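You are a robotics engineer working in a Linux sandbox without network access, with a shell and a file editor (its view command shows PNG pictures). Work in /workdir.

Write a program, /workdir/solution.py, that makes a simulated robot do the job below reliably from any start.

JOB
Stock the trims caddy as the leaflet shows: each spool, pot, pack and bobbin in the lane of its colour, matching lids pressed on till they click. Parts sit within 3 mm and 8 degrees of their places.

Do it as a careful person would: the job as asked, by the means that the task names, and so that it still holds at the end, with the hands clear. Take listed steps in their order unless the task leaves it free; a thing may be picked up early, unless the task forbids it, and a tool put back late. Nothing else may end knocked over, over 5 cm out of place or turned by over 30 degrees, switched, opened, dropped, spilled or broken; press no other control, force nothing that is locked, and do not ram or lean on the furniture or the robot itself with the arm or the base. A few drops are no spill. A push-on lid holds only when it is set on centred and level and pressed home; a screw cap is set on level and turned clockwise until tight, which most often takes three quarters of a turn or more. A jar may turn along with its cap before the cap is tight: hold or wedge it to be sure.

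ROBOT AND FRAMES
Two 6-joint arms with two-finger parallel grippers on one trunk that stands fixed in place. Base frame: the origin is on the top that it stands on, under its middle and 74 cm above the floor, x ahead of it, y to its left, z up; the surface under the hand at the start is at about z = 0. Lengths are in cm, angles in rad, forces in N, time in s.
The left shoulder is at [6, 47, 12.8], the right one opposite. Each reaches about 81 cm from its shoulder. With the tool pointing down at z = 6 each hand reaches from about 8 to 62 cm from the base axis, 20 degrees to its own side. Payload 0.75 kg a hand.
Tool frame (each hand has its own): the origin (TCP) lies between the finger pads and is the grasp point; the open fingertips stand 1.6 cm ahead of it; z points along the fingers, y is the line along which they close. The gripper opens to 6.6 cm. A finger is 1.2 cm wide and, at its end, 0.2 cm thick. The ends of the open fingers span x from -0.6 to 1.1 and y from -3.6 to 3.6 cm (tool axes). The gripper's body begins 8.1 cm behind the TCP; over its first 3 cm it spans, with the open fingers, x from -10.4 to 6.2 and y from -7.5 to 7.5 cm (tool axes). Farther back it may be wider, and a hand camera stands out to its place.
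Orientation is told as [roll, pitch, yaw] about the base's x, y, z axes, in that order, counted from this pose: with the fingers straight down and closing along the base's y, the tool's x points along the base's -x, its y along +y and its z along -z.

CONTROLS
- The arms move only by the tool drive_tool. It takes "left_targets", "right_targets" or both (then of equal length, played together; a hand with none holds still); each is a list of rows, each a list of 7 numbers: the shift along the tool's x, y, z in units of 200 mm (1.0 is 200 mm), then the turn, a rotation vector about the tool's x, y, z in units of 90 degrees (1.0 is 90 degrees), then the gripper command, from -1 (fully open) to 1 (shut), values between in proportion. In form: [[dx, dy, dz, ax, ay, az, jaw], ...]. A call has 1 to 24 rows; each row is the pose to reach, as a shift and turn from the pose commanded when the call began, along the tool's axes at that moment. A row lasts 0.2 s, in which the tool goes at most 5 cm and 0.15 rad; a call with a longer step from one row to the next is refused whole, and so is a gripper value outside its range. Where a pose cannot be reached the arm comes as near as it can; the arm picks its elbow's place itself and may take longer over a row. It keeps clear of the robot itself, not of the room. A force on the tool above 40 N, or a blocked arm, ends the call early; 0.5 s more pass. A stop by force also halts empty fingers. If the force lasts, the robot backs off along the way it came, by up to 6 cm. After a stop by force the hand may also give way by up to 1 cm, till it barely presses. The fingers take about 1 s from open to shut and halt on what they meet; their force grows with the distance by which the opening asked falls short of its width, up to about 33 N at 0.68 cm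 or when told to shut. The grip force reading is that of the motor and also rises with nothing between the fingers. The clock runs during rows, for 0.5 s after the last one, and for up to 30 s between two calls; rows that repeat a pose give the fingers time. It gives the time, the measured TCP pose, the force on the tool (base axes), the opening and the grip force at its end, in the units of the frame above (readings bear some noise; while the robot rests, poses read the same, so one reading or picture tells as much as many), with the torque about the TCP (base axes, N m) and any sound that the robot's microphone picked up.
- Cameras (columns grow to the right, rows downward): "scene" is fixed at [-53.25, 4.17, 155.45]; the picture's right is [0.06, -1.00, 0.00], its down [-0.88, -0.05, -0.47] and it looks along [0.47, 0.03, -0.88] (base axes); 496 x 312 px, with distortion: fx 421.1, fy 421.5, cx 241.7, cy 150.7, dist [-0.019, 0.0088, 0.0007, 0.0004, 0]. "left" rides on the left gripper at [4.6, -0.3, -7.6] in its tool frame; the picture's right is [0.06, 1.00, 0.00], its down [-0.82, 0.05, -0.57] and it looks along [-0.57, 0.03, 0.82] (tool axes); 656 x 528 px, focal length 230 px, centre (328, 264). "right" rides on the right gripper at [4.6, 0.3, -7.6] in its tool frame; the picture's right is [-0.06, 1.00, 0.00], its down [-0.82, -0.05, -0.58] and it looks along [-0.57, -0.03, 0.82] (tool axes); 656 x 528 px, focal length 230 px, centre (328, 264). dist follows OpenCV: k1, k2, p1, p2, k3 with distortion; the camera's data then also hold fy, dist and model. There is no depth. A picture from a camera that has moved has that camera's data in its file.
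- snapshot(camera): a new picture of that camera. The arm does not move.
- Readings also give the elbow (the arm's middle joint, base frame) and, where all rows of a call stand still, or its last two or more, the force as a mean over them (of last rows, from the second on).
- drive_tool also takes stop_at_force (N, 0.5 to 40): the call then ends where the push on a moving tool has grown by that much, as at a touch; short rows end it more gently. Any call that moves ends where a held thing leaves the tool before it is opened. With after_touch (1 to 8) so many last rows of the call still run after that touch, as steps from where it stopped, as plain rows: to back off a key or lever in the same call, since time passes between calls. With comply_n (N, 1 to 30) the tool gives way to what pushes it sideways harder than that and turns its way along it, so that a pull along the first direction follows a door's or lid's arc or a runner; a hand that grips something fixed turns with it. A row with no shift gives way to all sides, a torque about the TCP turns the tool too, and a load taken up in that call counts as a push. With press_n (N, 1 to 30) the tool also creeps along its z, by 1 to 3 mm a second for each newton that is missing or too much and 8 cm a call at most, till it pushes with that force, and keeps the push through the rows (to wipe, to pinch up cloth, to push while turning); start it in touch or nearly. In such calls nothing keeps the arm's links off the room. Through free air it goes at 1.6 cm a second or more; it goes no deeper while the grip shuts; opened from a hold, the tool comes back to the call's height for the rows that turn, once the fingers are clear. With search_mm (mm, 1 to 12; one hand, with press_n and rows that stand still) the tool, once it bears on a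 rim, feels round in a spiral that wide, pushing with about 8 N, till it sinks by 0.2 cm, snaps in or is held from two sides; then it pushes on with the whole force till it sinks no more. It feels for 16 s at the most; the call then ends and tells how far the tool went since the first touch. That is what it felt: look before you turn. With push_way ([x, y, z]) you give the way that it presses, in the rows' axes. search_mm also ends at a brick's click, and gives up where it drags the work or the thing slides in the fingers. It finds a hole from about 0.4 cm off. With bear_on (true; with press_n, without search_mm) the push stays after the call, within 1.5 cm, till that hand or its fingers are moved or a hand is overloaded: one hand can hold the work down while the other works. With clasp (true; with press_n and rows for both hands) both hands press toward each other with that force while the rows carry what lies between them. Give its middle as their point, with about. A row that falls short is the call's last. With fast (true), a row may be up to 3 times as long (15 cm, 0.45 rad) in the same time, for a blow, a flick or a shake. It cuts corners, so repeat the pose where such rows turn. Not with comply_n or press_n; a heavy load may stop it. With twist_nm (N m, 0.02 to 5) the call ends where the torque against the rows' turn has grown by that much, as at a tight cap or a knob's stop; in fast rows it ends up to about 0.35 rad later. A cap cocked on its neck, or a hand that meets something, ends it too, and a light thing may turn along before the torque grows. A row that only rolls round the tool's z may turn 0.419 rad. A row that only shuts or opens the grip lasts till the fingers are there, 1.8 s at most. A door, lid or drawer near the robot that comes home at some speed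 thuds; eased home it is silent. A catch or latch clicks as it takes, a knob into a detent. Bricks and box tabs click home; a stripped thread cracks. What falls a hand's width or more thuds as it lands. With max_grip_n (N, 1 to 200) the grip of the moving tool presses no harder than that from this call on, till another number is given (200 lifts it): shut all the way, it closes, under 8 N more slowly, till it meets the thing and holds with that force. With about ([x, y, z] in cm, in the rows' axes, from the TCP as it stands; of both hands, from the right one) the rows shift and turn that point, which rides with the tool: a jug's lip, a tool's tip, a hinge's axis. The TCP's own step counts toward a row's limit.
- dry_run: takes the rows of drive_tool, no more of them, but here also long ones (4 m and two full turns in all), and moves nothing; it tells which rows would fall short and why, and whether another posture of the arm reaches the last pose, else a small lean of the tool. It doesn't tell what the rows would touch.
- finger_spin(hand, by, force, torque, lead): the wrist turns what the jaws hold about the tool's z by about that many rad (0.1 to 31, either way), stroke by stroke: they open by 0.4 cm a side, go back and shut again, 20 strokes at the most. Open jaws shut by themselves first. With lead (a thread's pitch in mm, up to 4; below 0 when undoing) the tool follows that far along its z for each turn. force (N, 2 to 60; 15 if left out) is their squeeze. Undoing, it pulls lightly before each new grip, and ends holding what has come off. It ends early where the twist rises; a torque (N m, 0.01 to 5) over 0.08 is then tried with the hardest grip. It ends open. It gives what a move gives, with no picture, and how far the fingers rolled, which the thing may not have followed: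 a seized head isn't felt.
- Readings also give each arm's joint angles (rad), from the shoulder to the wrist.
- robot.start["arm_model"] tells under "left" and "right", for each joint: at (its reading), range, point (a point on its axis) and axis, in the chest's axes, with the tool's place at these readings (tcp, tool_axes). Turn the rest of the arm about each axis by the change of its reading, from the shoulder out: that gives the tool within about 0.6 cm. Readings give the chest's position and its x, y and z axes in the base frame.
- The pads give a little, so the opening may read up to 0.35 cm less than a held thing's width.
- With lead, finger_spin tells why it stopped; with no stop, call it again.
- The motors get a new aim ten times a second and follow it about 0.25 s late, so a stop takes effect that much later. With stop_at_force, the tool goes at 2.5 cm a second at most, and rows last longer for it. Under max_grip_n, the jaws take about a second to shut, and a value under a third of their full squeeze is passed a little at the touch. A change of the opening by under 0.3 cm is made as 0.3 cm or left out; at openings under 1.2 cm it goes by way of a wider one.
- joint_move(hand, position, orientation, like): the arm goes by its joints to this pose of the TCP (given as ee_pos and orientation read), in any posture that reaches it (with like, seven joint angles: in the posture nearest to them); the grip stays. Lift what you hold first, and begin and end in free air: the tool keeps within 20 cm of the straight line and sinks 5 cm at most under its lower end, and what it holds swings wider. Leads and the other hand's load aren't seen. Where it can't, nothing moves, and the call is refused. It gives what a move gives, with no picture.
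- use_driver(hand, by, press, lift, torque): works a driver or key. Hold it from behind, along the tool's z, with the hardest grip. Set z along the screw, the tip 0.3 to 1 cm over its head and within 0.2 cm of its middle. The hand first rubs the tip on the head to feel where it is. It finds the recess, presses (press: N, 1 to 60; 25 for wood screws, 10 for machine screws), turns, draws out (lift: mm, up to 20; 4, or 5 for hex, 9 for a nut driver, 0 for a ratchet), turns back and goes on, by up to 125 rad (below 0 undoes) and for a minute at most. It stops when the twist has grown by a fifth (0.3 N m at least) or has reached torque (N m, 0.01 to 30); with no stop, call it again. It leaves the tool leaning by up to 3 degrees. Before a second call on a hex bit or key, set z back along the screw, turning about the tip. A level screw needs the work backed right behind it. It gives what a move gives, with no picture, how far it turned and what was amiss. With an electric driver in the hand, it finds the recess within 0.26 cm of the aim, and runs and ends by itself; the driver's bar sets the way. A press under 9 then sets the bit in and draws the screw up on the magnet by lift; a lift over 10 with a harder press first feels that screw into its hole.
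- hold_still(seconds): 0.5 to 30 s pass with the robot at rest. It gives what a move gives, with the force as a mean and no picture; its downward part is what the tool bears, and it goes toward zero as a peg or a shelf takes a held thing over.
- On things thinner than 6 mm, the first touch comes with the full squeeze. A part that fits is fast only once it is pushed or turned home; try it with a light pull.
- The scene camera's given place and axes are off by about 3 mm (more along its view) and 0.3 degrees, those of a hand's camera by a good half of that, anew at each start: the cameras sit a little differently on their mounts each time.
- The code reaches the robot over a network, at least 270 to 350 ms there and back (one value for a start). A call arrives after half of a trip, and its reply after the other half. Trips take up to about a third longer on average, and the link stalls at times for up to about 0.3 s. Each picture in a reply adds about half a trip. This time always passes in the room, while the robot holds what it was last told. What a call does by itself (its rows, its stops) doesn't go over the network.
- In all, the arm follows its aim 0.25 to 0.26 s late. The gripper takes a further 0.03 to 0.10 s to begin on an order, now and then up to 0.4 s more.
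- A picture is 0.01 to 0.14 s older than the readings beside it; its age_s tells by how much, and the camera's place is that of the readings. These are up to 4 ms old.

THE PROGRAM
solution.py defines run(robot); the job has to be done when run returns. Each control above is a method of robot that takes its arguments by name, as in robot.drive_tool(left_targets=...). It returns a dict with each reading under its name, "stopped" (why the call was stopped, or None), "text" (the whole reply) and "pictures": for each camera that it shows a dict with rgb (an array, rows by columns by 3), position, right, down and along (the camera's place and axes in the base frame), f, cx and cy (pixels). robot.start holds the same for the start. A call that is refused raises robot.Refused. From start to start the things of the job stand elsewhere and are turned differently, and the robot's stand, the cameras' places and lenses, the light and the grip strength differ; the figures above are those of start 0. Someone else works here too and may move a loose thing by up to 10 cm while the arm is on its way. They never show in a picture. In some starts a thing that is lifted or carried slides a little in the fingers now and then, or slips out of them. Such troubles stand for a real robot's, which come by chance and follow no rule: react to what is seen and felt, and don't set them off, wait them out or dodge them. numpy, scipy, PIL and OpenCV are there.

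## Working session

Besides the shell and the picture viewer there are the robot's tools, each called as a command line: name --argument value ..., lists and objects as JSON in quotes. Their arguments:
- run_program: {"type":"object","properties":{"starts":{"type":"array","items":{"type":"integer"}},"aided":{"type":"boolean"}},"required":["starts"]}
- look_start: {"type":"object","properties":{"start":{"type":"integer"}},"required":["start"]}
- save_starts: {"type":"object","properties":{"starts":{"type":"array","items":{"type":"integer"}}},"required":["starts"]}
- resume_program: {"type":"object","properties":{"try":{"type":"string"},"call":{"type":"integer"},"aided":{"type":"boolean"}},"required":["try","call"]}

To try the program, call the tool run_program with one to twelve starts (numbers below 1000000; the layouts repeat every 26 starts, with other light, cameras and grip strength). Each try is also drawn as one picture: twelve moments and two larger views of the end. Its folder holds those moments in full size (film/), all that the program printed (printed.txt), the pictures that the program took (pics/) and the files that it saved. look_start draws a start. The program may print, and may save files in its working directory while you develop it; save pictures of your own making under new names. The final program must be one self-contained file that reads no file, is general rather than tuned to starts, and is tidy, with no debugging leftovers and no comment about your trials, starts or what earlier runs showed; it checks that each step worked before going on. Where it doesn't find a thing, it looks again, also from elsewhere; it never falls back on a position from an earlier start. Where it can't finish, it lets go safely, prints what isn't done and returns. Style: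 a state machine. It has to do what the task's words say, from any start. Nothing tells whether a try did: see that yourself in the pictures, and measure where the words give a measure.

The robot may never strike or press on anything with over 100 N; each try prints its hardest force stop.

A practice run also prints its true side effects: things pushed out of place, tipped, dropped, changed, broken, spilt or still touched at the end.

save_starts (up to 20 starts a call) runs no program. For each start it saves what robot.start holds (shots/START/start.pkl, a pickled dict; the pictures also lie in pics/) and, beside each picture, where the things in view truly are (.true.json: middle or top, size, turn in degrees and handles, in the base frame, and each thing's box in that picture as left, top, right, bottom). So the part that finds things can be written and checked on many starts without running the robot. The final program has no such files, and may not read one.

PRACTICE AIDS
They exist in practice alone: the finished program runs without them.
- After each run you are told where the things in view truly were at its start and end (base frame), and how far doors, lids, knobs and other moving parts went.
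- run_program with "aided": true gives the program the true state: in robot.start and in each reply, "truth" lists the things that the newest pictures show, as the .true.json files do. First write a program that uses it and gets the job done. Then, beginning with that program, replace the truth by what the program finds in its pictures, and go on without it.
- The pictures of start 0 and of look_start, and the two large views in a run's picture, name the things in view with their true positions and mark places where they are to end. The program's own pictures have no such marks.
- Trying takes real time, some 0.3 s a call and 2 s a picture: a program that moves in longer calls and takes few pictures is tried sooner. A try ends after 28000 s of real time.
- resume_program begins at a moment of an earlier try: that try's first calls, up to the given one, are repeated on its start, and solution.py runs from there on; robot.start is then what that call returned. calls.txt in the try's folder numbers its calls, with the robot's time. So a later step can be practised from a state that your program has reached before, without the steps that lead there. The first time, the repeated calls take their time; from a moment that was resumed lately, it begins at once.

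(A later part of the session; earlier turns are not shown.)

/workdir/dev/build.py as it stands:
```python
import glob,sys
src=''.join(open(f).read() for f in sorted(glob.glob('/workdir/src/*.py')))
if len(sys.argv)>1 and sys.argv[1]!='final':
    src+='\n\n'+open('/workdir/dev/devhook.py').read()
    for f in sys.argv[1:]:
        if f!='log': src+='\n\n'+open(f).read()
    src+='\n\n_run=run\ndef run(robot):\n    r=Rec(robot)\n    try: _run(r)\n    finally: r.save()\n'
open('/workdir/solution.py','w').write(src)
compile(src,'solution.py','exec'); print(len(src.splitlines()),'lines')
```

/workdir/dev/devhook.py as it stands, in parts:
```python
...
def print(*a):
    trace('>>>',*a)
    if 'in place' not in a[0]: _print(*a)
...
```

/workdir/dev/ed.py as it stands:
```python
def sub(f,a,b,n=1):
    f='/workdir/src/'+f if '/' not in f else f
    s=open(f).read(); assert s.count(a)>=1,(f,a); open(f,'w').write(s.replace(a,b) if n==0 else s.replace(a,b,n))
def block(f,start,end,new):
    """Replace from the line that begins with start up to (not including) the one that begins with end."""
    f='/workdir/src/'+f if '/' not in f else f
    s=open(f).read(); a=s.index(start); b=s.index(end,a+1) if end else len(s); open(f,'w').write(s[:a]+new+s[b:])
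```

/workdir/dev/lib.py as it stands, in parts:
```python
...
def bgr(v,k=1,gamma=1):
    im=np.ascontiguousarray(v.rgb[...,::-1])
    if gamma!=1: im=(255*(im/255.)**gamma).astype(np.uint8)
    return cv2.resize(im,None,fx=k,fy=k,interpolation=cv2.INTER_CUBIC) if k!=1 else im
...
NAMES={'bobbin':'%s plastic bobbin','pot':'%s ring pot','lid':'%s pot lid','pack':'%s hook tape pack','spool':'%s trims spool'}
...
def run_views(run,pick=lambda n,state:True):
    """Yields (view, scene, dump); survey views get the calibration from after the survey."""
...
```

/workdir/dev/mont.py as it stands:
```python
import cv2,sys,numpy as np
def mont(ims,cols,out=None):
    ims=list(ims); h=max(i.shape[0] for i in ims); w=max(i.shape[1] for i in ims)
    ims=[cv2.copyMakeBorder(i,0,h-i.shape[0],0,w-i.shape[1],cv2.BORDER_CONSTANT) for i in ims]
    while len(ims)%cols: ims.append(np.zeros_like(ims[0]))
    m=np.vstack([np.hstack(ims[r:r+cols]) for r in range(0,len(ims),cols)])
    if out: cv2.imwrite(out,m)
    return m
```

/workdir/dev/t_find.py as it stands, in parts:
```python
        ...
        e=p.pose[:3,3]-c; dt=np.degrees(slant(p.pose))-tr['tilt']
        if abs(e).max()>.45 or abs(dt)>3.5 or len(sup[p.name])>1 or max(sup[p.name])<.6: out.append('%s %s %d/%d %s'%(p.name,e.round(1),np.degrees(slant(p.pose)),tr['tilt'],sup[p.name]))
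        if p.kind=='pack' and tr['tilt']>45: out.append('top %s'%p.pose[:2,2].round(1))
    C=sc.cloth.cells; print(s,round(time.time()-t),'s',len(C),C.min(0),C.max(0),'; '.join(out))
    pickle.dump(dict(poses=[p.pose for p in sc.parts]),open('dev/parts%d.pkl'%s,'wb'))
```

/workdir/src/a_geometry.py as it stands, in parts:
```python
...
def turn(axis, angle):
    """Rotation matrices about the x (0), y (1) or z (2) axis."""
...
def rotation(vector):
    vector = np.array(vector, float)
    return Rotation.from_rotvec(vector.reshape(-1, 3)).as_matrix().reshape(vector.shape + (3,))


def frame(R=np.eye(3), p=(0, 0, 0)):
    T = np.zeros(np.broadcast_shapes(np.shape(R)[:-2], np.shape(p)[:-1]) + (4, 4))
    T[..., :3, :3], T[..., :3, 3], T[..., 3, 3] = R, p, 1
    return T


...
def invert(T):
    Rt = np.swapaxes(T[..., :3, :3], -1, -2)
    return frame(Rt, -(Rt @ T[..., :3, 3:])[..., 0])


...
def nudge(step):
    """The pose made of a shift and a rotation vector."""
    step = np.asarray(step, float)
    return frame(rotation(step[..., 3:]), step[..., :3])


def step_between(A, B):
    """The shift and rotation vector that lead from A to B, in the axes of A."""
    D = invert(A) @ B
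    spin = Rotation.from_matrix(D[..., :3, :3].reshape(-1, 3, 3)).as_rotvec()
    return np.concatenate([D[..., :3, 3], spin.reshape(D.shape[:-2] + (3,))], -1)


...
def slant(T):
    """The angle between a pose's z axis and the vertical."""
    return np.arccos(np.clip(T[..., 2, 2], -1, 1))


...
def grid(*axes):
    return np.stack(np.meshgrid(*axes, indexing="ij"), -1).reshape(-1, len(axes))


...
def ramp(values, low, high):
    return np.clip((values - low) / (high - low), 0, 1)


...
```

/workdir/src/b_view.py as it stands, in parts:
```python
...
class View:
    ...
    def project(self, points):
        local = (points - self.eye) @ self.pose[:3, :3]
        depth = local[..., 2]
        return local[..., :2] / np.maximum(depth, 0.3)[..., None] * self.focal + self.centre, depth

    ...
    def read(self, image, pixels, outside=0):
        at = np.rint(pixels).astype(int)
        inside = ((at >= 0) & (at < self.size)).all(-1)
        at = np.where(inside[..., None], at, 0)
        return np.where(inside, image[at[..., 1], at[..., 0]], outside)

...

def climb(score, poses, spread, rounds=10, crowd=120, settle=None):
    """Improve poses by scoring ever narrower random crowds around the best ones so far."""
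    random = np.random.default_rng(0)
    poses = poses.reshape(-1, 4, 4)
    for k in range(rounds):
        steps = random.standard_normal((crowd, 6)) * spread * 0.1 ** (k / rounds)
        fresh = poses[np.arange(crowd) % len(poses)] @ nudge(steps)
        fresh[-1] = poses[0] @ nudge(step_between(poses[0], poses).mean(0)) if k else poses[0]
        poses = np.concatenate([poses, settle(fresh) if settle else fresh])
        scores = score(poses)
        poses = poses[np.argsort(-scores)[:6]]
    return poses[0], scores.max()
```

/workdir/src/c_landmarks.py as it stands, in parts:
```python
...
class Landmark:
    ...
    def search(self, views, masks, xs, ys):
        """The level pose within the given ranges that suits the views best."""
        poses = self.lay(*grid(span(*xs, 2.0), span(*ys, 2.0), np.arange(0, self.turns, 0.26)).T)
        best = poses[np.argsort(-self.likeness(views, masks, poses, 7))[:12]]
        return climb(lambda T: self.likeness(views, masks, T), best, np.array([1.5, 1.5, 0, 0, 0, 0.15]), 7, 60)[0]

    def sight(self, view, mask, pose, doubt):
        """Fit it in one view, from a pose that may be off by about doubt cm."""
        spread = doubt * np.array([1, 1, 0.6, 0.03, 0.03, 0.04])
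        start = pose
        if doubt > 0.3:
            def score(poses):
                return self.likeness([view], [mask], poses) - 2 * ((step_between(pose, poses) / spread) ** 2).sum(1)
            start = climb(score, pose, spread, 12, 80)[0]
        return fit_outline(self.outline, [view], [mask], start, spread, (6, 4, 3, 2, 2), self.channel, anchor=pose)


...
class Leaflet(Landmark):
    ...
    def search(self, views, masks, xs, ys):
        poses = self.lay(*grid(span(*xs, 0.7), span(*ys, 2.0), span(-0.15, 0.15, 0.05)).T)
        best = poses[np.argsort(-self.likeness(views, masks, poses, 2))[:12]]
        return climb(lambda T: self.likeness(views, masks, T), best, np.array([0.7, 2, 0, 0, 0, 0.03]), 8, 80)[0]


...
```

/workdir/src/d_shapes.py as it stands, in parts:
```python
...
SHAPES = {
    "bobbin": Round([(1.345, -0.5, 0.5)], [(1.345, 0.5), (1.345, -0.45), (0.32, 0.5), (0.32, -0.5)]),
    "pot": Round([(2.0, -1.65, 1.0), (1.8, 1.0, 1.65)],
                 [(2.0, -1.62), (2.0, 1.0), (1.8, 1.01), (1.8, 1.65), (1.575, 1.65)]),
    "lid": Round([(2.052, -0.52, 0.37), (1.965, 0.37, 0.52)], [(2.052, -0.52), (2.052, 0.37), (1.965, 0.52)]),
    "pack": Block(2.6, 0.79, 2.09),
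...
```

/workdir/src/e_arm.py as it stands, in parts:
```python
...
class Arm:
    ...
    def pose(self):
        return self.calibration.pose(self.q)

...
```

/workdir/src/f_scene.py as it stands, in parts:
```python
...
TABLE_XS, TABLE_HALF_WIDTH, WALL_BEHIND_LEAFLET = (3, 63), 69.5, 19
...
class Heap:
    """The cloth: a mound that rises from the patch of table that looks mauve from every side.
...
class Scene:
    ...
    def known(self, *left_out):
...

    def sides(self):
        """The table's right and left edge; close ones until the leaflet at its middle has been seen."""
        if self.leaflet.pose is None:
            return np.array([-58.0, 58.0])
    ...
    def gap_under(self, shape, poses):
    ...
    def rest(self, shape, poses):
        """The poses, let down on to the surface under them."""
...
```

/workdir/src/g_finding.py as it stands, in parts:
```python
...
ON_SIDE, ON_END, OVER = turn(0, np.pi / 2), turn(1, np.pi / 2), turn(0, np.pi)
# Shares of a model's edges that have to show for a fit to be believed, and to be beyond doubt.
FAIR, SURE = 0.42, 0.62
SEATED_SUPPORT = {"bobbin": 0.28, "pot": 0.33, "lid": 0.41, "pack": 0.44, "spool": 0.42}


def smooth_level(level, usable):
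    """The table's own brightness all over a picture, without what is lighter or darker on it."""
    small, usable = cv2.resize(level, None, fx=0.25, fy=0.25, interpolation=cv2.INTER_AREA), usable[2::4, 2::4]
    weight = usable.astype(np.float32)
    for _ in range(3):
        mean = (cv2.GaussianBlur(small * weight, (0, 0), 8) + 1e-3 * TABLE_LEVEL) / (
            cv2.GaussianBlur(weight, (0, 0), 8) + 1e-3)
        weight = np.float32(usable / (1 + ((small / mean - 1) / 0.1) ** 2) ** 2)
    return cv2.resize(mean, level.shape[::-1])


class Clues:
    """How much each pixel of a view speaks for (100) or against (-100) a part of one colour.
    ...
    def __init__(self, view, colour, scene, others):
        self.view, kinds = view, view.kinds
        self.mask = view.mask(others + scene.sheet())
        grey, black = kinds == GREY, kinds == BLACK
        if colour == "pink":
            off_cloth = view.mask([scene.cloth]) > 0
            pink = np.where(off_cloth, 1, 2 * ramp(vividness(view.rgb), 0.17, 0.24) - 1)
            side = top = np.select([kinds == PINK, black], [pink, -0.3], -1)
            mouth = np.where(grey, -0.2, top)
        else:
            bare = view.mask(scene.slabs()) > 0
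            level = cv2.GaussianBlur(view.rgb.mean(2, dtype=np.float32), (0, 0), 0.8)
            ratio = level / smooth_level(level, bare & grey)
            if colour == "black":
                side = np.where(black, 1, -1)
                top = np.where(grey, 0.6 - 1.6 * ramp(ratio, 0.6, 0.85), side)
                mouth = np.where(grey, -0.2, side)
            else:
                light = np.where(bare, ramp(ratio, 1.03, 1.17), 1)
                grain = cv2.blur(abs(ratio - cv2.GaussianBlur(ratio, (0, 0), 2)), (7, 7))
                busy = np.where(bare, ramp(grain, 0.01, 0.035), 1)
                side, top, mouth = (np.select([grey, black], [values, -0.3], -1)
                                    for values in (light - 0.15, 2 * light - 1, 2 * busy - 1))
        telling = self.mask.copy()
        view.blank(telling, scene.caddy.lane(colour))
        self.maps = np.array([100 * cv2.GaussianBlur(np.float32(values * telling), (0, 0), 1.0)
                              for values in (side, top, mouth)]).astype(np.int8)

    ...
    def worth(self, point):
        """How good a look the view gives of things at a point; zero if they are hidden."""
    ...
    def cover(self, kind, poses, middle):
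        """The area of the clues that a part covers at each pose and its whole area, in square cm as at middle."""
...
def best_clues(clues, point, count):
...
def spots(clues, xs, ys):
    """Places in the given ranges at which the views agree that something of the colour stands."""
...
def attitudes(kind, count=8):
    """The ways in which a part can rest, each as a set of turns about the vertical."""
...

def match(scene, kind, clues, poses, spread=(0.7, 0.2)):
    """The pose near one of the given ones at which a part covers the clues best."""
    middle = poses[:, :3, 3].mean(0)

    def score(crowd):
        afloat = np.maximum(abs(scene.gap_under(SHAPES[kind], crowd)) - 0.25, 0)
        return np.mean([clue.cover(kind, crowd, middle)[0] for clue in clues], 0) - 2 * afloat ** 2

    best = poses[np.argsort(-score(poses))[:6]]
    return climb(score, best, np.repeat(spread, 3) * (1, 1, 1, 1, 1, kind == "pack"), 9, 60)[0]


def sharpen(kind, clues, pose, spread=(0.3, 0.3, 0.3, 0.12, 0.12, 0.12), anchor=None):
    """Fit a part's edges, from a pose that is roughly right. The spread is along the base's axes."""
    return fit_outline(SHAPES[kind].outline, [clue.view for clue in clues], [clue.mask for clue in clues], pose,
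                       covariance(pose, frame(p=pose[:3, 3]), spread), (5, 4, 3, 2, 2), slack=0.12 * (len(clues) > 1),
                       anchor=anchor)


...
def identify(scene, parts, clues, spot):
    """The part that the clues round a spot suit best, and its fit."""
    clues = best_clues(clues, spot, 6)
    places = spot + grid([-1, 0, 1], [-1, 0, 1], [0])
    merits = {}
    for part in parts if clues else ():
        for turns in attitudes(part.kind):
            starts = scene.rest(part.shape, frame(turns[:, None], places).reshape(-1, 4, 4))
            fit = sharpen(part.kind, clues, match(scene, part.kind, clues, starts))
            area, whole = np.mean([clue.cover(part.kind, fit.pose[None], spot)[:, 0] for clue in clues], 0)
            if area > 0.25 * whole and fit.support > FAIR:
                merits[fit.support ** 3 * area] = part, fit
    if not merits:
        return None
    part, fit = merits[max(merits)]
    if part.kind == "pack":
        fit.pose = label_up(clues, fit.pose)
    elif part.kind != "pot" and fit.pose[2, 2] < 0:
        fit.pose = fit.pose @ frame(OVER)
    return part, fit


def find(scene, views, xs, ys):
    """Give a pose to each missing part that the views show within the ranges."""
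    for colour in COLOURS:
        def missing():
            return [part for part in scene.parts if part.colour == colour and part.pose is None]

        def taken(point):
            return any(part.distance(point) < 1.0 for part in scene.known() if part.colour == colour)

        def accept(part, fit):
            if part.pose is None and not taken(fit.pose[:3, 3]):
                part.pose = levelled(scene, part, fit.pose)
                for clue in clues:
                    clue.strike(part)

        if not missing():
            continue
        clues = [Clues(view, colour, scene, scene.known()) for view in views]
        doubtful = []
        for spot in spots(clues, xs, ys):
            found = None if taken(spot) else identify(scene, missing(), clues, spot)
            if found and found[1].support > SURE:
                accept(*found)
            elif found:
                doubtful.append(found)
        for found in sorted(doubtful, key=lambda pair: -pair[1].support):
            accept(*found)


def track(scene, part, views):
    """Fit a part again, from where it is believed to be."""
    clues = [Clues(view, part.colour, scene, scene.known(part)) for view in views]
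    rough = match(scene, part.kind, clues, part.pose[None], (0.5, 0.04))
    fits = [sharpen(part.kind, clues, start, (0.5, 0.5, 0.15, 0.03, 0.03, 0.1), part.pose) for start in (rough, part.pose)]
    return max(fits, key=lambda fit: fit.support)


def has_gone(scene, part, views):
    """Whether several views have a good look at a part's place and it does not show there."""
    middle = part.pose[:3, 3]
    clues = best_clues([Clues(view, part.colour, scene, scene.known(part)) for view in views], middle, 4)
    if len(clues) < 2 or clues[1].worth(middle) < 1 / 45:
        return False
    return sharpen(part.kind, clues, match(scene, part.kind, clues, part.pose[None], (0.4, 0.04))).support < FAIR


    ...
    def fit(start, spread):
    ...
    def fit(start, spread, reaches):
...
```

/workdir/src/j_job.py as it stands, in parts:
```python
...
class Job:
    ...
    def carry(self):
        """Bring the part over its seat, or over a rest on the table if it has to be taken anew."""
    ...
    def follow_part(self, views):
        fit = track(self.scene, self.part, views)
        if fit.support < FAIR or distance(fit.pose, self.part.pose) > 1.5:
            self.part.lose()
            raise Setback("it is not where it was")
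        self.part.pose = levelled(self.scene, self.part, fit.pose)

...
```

```bash
cd /workdir; cat > dev/t_find2.py <<'EOF'
exec(open('/workdir/dev/lib.py').read())
_id=identify; sup={}
def identify(*a):
    r=_id(*a)
    if r: sup.setdefault(r[0].name,[]).append(round(float(r[1].support),2))
    return r
for run in sys.argv[1:]:
    R=list(run_views(run,lambda n,s:s=='survey')); vs=[r[0] for r in R]; sc=R[-1][1]; T={}
    for v in vs: T.update(v.truth)
    c=T['trims caddy']; W=sc.caddy.pose@invert(frame(turn(2,np.radians(c['yaw'])),c['centre'][:2]+[1.8]))
    for p in sc.parts: p.pose=None
    sc.cloth=Heap(vs); t=time.time(); sup.clear(); find(sc,vs,TABLE_XS,sc.sides()*.88); out=[]
    for p in sc.parts:
        tr=T.get(NAMES[p.kind]%p.colour)
        if p.pose is None: out.append(p.name+' MISSING %s'%(tr and tr['centre'])); continue
        e=p.pose[:3,3]-carry(W,np.array([tr['centre']]))[0]; dt=np.degrees(slant(p.pose))-tr['tilt']
        if abs(e).max()>.45 or abs(dt)>3.5 or len(sup[p.name])>1 or max(sup[p.name])<.53: out.append('%s %s %d/%d %s'%(p.name,e.round(1),np.degrees(slant(p.pose)),tr['tilt'],sup[p.name]))
    print(run,round(time.time()-t),'s','; '.join(out))
    d=dict(R[-1][2],parts=[(p.pose,False) for p in sc.parts]); pickle.dump((d,sc.cloth.__dict__),open(f'dev/seat/{run}.scene','wb'))
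EOF
sed -i 's/max(sup\[p.name\])<.6:/max(sup[p.name])<.53:/; s/len(C),C.min(0),C.max(0),//; /tr\[.tilt.\]>45/d' dev/t_find.py
time (python dev/t_find.py 0 1 3 4 6 9 15 17 22 24 >/tmp/o1 &  python dev/t_find2.py 017_start26 017_start27 017_start29 017_start33 017_start35 017_start37 017_start41 017_start43 014_start2 014_start13 >/tmp/o2; wait); cat /tmp/o1 /tmp/o2
```

```text
0 17 s black bobbin [ 0.1 -0.1  0.5] 11/0 [0.73]; black pot [ 0.  -0.2 -0.1] 0/0 [0.49]
1 26 s black pot [ 0.1 -0.2 -0.2] 19/20 [0.61, 0.61]; pink pot [ 0.  -0.1  0. ] 20/20 [0.55, 0.57, 0.46]; white pack [0.1 0.3 0.1] 0/0 [0.58, 0.56]
3 18 s 
4 19 s black pot [ 0.1 -0.3 -0.1] 14/16 [0.61, 0.61]; pink pot [ 0.  -0.1 -0.1] 0/0 [0.62, 0.62]; white pot [ 0.1 -0.1  0. ] 15/16 [0.56, 0.57]
6 20 s black pot [0.1 0.  0. ] 0/0 [0.51]; pink pot [0.2 0.1 0. ] 0/0 [0.55, 0.49]
9 21 s black pot [ 0.  -0.3 -0.2] 17/19 [0.45, 0.46]; pink pot [-0.  -0.2 -0.1] 0/0 [0.51, 0.47]; white pot [-0.1 -0.2 -0.1] 0/0 [0.52, 0.53]
15 18 s black pot [-0.1 -0.2  0.1] 0/0 [0.52, 0.52]; white pot [-0.1 -0.2 -0. ] 18/18 [0.46]
17 24 s black pot [ 0.1 -0.1 -0.1] 14/16 [0.59, 0.59]; white pack [-0.2  0.1  0. ] 12/13 [0.57, 0.55]
22 21 s black pot [ 0.1 -0.2 -0. ] 0/0 [0.52]; pink pot [ 0.  -0.1 -0.1] 0/0 [0.54, 0.62]
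24 14 s black pot [-0.3 -0.2 -0.1] 0/0 [0.49, 0.53]; pink lid [-0.3 -0.1  0. ] 21/20 [0.6, 0.6]
017_start26 17 s black pot [ 0.  -0.1 -0.1] 0/0 [0.5]
017_start27 22 s black pot [-0.2 -0.2  0.1] 15/20 [0.51, 0.46]; white spool MISSING [17.3, 20.9, 1.7]
017_start29 16 s 
017_start33 19 s 
017_start35 20 s pink spool [ 0.1 -0.1  0.1] 65/64 [0.55, 0.51, 0.52]
017_start37 21 s black pot [ 0.1 -0.  -0.2] 0/0 [0.48]; pink pot [ 0.1  0.  -0.2] 0/0 [0.6, 0.6]
017_start41 21 s black pot [-0.  -0.1 -0.1] 0/0 [0.52, 0.51]; pink pot [ 0.1 -0.  -0.2] 0/0 [0.61, 0.57]; white pot [ 0.   0.  -0.1] 16/18 [0.49]
017_start43 16 s 
014_start2 16 s black pot [ 0.1 -0.3 -0.1] 0/0 [0.49, 0.45]
014_start13 21 s black pot [ 0.5  0.1 -0.4] 16/18 [0.61, 0.6]; pink pot [ 0.3  0.1 -0.1] 0/0 [0.57, 0.47]; pink lid [ 0.3 -0.   0.1] 0/0 [0.58, 0.58]
real	3m35.614s
user	6m48.609s
sys	0m2.306s
```

```bash
cd /workdir; grep -n "white spool" runs/017_start27/trace.txt | head -8; cat > /tmp/t.py <<'EOF'
exec(open('/workdir/dev/lib.py').read())
R=list(run_views('017_start27',lambda n,s:s=='survey')); ims=[]
for v,sc,d in R:
    t=v.truth.get('white trims spool')
    if t and v.arm.side=='left':
        u,z=v.project(np.array(t['centre'])); print(v.n,t['centre'],u.round(),z.round())
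        c=np.clip(u,60,v.size-60).astype(int); ims.append(bgr(v,2)[(c[1]-60)*2:(c[1]+60)*2,(c[0]-60)*2:(c[0]+60)*2])
ims=ims[:12]; ims+=[ims[0]*0]*(12-len(ims)); cv2.imwrite('v/a.png',np.vstack([np.hstack(ims[k:k+6]) for k in(0,6)]))
EOF
python /tmp/t.py
```

```text
64:[67 138s] seek white spool true at [17.3, 20.9, 1.7]|90
86:   seated? white spool #70 0.00/51 [ 0.  0.  0. -0.  0. -0.] true at [17.3, 20.9, 1.7]|90
88:   seated? white spool #72 0.08/142 [ 0.  -0.  -0.1 -0.1  0.  -0. ] true at [17.3, 20.9, 1.7]|90
90:   seated? white spool #74 0.00/154 [ 0.5 -0.1 -0.4  0.1  0.8 -0. ] true at [17.3, 20.9, 1.7]|90
92:   seated? white spool #76 0.00/0 [0. 0. 0. 0. 0. 0.] true at [17.3, 20.9, 1.7]|90
94:   seated? white spool #78 0.00/0 [0. 0. 0. 0. 0. 0.] true at [17.3, 20.9, 1.7]|90
96:   seated? white spool #80 0.00/0 [0. 0. 0. 0. 0. 0.] true at [17.3, 20.9, 1.7]|90
98:   seated? white spool #82 0.00/0 [0. 0. 0. 0. 0. 0.] true at [17.3, 20.9, 1.7]|90
39 [17.3, 20.9, 1.7] [514. -33.] 17.0
41 [17.3, 20.9, 1.7] [  68. -384.] 7.0
43 [17.3, 20.9, 1.7] [ 754. -304.] 6.0
45 [17.3, 20.9, 1.7] [477.  71.] 17.0
47 [17.3, 20.9, 1.7] [ 30. -22.] 10.0
49 [17.3, 20.9, 1.7] [416. 155.] 23.0
53 [17.3, 20.9, 1.7] [152. -38.] 16.0
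57 [17.3, 20.9, 1.7] [ 404. -185.] 14.0
59 [17.3, 20.9, 1.7] [ 2153. -5635.] 1.0
61 [17.3, 20.9, 1.7] [ -1667. -26721.] -2.0
63 [17.3, 20.9, 1.7] [-11859. -27563.] -1.0
65 [17.3, 20.9, 1.7] [ 681. -437.] 9.0
67 [17.3, 20.9, 1.7] [154. 163.] 23.0
```

View /workdir/v/a.png

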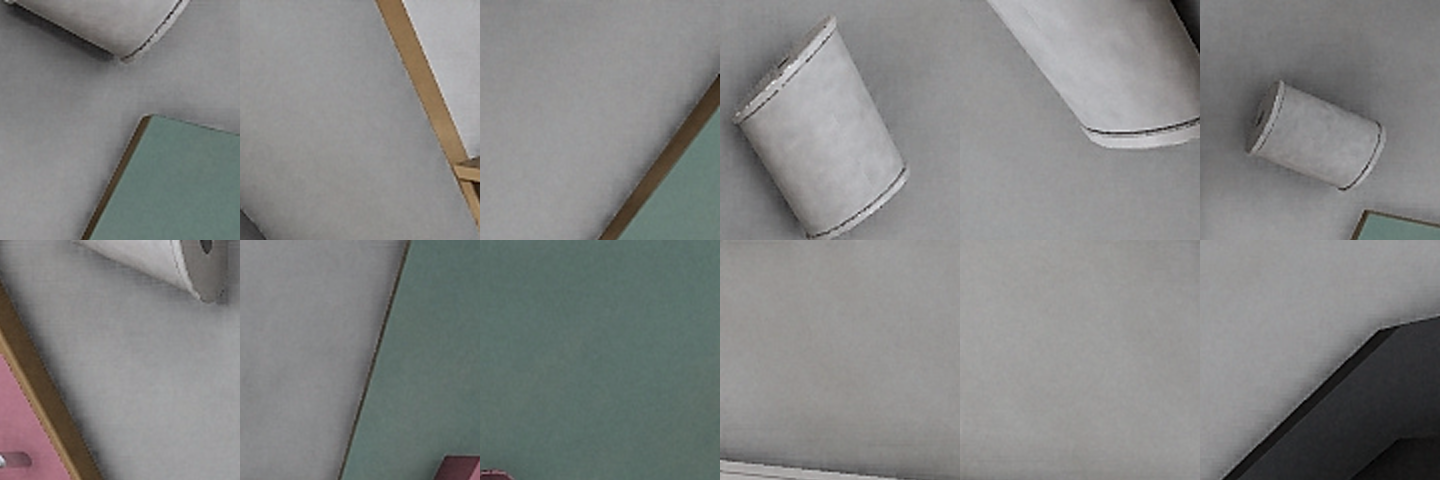

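```bash
cd /workdir; cat > /tmp/t.py <<'EOF'
exec(open('/workdir/dev/lib.py').read())
R=list(run_views('017_start27',lambda n,s:s=='survey')); vs=[r[0] for r in R]; sc=R[-1][1]; sc.cloth=Heap(vs)
for p in sc.parts:
    if p.colour=='white': p.pose=None
clues=[Clues(v,'white',sc,sc.known()) for v in vs]
S=spots(clues,TABLE_XS,sc.sides()*.88); print(np.array(S).round())
P=np.array([17.3,20.9,1.7]); B=best_clues(clues,P,6); print([(c.view.n,round(1/c.worth(P))) for c in B])
r=identify(sc,[p for p in sc.parts if p.pose is None],clues,P); print(r and (r[0].name,r[1].support,r[1].pose[:3,3]))
ims=[]
for c in B[:3]:
    ims.append(np.vstack([cv2.resize(bgr(c.view),None,fx=.7,fy=.7),cv2.resize(cv2.cvtColor((c.maps[1].astype(int)+128).astype(np.uint8),8),None,fx=.7,fy=.7)]))
cv2.imwrite('v/a.png',np.hstack(ims))
EOF
python /tmp/t.py; grep -n "white spool" runs/017_start27/trace.txt | grep -v "seated?" | head
```

```text
[[ 41. -18.   2.]
 [ 43. -27.   3.]
 [ 19.  23.   3.]
 [ 29.  40.   4.]
 [ 17.  18.   3.]
 [ 12. -25.   1.]
 [  7.  18.   6.]
 [ 29.  65.   6.]
 [ 38. -58.   6.]
 [  6.  21.   6.]
 [ 52. -14.   1.]
 [ 38.  -1.   5.]
 [ 50.  -1.   5.]
 [ 52.  -8.   1.]
 [  7. -13.   6.]
 [  5.  26.   5.]
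 [  7. -17.   6.]
 [ 52.   3.   1.]]
[(45, 25), (12, 26), (49, 27), (67, 31), (16, 35), (47, 86)]
None
64:[67 138s] seek white spool true at [17.3, 20.9, 1.7]|90
126:[109 229s] seek white spool true at [17.3, 20.9, 1.7]|90
642:[544 1006s] seek white spool true at [17.3, 20.9, 1.7]|90
704:[585 1077s] seek white spool true at [17.3, 20.9, 1.7]|90
827:   found white spool 0.68 [17.79 20.71  1.44] 83 true at [17.3, 20.9, 1.7]|90
829:[644 1191s] approach white spool true at [17.3, 20.9, 1.7]|90
843:[661 1225s] approach white spool true at [37.3, 28.4, 3.7]|0
869:>>> white spool: in place
```

View /workdir/v/a.png

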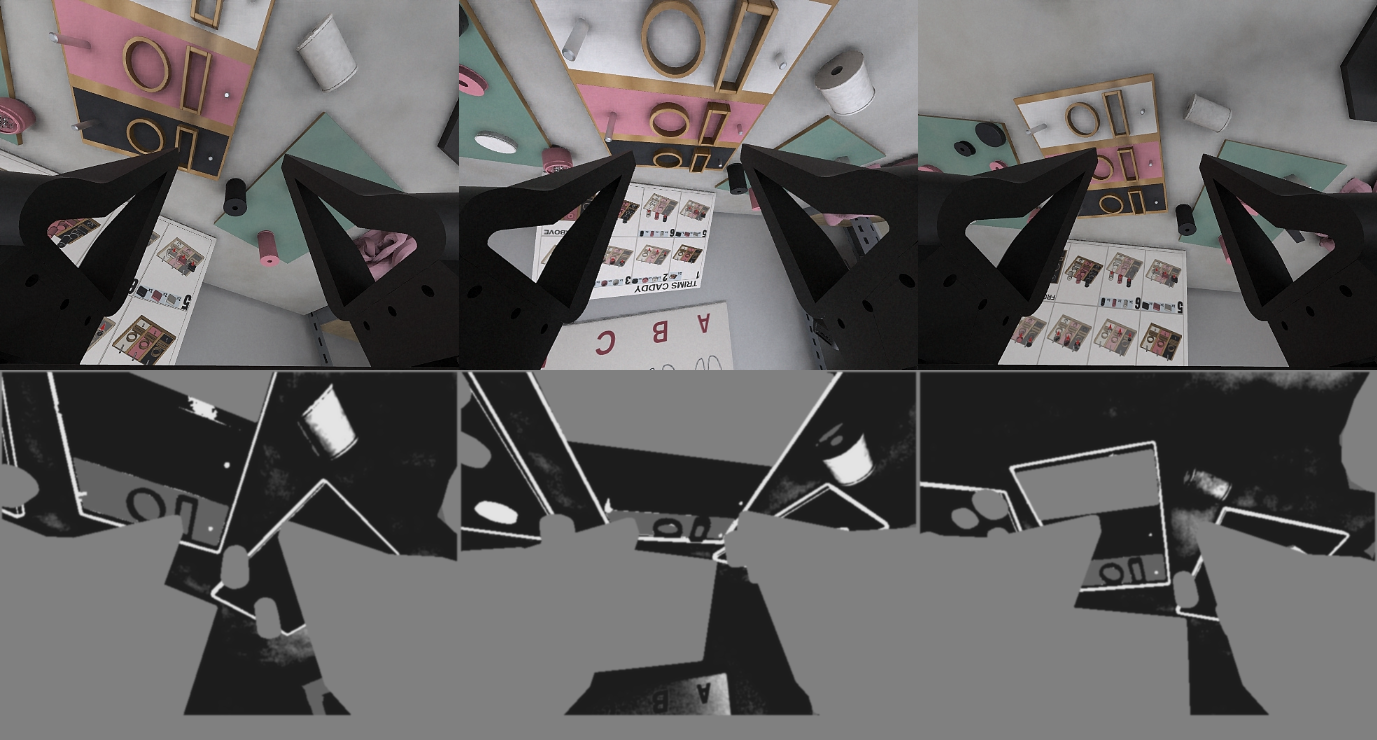

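```bash
cd /workdir; cat >> /tmp/t.py <<'EOF'
for spot in (S[2],S[4],P):
  B=best_clues(clues,spot,6); places=spot+grid([-1,0,1],[-1,0,1],[0])
  for part in [p for p in sc.parts if p.pose is None]:
    for turns in attitudes(part.kind):
        starts=sc.rest(part.shape,frame(turns[:,None],places).reshape(-1,4,4)); m=match(sc,part.kind,B,starts); fit=sharpen(part.kind,B,m)
        A=np.array([c.cover(part.kind,fit.pose[None],spot)[:,0] for c in B]); a,w=A.mean(0)
        if part.kind=='spool' or fit.support>.35: print(part.kind,m[:3,3],fit.pose[:3,3],round(np.degrees(slant(fit.pose))),'%.2f %.2f'%(fit.support,a/w),A[:,0]/A[:,1])
EOF
python /tmp/t.py | tail -n +21
```

```text
spool [18.14 20.53  2.99] [18.21 20.59  2.91] 30 0.13 0.18 [ 0.32 -0.09  0.23  0.39  0.15]
spool [18.57 20.55  2.62] [18.58 20.62  2.64] 58 0.24 0.26 [ 0.46 -0.1   0.49  0.25  0.23]
spool [18.11 20.22  3.  ] [18.21 20.2   3.01] 35 0.16 0.13 [ 0.21 -0.11  0.34  0.33  0.08  0.07]
spool [18.37 20.47  2.37] [18.41 20.42  2.35] 68 0.28 0.15 [ 0.37 -0.15  0.42  0.25  0.21  0.04]
spool [18.31 20.19  3.1 ] [18.27 20.19  2.95] 36 0.17 0.11 [ 0.35  0.16 -0.16  0.38  0.01  0.05]
spool [18.13 20.7   1.67] [18.12 20.8   1.54] 89 0.69 0.17 [ 0.48  0.3  -0.23  0.33  0.12  0.05]
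```

```bash
cd /workdir; cat > /tmp/e4.py <<'EOF'
exec(open('/workdir/dev/ed.py').read())
G='g_finding.py'
block(G,'# Shares of a model','def smooth_level','''# The share of a part's edges that has to show for a fit to be believed, on the table and on its seat.
FAIR = {"bobbin": 0.42, "pot": 0.36, "lid": 0.42, "pack": 0.42, "spool": 0.42}
FAIR_ON_SEAT = {"bobbin": 0.28, "pot": 0.33, "lid": 0.41, "pack": 0.44, "spool": 0.42}


''')
sub(G,'SEATED_SUPPORT','FAIR_ON_SEAT')
block(G,'def match(','def sharpen(','''def match(scene, kind, clues, poses, reach, tilt):
    """The pose near one of the given ones at which a part covers the clues best."""
    middle = poses[:, :3, 3].mean(0)

    def score(crowd):
        afloat = np.maximum(abs(scene.gap_under(SHAPES[kind], crowd)) - 0.25, 0)
        return np.mean([clue.cover(kind, crowd, middle)[0] for clue in clues], 0) - 2 * afloat ** 2

    best = poses[np.argsort(-score(poses))[:6]]
    return climb(score, best, np.array([reach, reach, reach, tilt, tilt, min(5 * tilt + 0.1, 0.2)]), 9, 60)[0]


''')
block(G,'        for turns in attitudes(part.kind):','    if not merits:','''        for turns, tilt in product(attitudes(part.kind), (0, 0.2)):
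            starts = scene.rest(part.shape, frame(turns[:, None], places).reshape(-1, 4, 4))
            fit = sharpen(part.kind, clues, match(scene, part.kind, clues, starts, 0.7, tilt))
            area, whole = np.mean([clue.cover(part.kind, fit.pose[None], spot)[:, 0] for clue in clues], 0)
            surplus = fit.support - FAIR[part.kind]
            if surplus > 0 and area > max(0.25 - surplus, 0.03) * whole:
                merits[fit.support ** 3 * area] = part, fit
''')
sub(G,'found[1].support > SURE','found[1].support > FAIR[found[0].kind] + 0.2')
sub(G,'part.pose[None], (0.5, 0.04))','part.pose[None], 0.5, 0.04)')
sub(G,'''    return sharpen(part.kind, clues, match(scene, part.kind, clues, part.pose[None], (0.4, 0.04))).support < FAIR''','''    return sharpen(part.kind, clues, match(scene, part.kind, clues, part.pose[None], 0.4, 0.04)).support < FAIR[part.kind]''')
sub('j_job.py','fit.support < FAIR or','fit.support < FAIR[self.part.kind] or')
block('b_view.py','def climb(',None,'''def climb(score, poses, spread, rounds=10, crowd=120):
    """Improve poses by scoring ever narrower random crowds around the best ones. The spread is in the base's axes."""
    random = np.random.default_rng(0)
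    poses = poses.reshape(-1, 4, 4)
    for k in range(rounds):
        steps = random.standard_normal((crowd, 6)) * spread * 0.1 ** (k / rounds)
        parents = poses[np.arange(crowd) % len(poses)]
        fresh = frame(rotation(steps[:, 3:]) @ parents[:, :3, :3], parents[:, :3, 3] + steps[:, :3])
        fresh[-1] = poses[0] @ nudge(step_between(poses[0], poses).mean(0)) if k else poses[0]
        poses = np.concatenate([poses, fresh])
        poses = poses[np.argsort(-score(poses))[:6]]
    return poses[0]
''')
sub(G,'min(5 * tilt + 0.1, 0.2)]), 9, 60)[0]','0.3 * reach]), 9, 60)')
sub('c_landmarks.py',', 7, 60)[0]',', 7, 60)')
sub('c_landmarks.py',', 12, 80)[0]',', 12, 80)')
sub('c_landmarks.py',', 8, 80)[0]',', 8, 80)')
sub(G,'ramp(ratio, 1.03, 1.17)','ramp(ratio, 1.02, 1.14)')
EOF
python /tmp/e4.py; grep -n "climb(" src/*.py; sed -i 's/ or len(sup\[p.name\])>1 or max(sup\[p.name\])<.53/ or max(sup[p.name])<FAIR[p.kind]+.1/' dev/t_find.py dev/t_find2.py
time (python dev/t_find.py 0 1 3 4 6 9 15 17 22 24 >/tmp/o1 &  python dev/t_find2.py 017_start26 017_start27 017_start29 017_start33 017_start35 017_start37 017_start41 017_start43 014_start2 014_start13 >/tmp/o2; wait); cat /tmp/o1 /tmp/o2
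```

```text
src/b_view.py:230:def climb(score, poses, spread, rounds=10, crowd=120):
src/c_landmarks.py:46:        return climb(lambda T: self.likeness(views, masks, T), best, np.array([1.5, 1.5, 0, 0, 0, 0.15]), 7, 60)
src/c_landmarks.py:55:            start = climb(score, pose, spread, 12, 80)
src/c_landmarks.py:137:        return climb(lambda T: self.likeness(views, masks, T), best, np.array([0.7, 2, 0, 0, 0, 0.03]), 8, 80)
src/g_finding.py:128:    return climb(score, best, np.array([reach, reach, reach, tilt, tilt, 0.3 * reach]), 9, 60)
0 23 s 
1 20 s 
3 24 s 
4 21 s 
6 24 s 
9 30 s black pot [ 0.  -0.3 -0.2] 17/19 [0.45]
15 29 s white pot [ 0.  -0.2 -0.1] 13/18 [0.44]
17 30 s 
22 28 s 
24 25 s 
017_start26 23 s 
017_start27 21 s 
017_start29 22 s 
017_start33 22 s 
017_start35 29 s 
017_start37 25 s 
017_start41 31 s white pot [0.  0.1 0.1] 13/18 [0.42]
017_start43 23 s 
014_start2 21 s 
014_start13 25 s black pot [ 0.5  0.2 -0.3] 16/18 [0.6]
real	4m27.050s
user	8m36.387s
sys	0m1.617s
```

```bash
cd /workdir; time (python dev/t_plan.py 0 1 3 4 6 >/tmp/o1 &  python dev/t_plan.py 9 15 17 22 24 >/tmp/o2; wait); cat /tmp/o1 /tmp/o2; python dev/build.py log
```

```text
0 5 s 
1 7 s bbob R1(0>0 at 16,-14|0)L4(19>19); wspo R2(38>52 at 28,-18|0)R0(0>0)
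3 10 s bpac L1(0>0 at 12,16|90)L2(37>52 at 26,-22|0)R0(10>10)
4 7 s wspo L2(38>52 at 12,14|0)R1(19>19)
6 5 s 
9 13 s wpac L1(11>0 at 42,36|90)L3(59>30); bspo L2(40>52 at 34,30|0)L0(0>0); pspo L4(7>60 at 44,32|0)L0(10>10)
15 9 s ppac L2(2>10 at 28,24|90)R3(59>30)
17 15 s bpac L2(0>0 at 44,36|90)L3(59>30); ppac L1(0>0 at 34,36|90)L5(52>38); bspo L6(20>70 at 28,-22|0)R0(0>0)
22 7 s wpac L1(0>0 at 16,28|90)R6(52>38)
24 6 s wpac L0(0>0 at 14,-6|0)R0(0>0)
2128 lines
real	0m56.163s
user	1m36.075s
sys	0m0.781s
```

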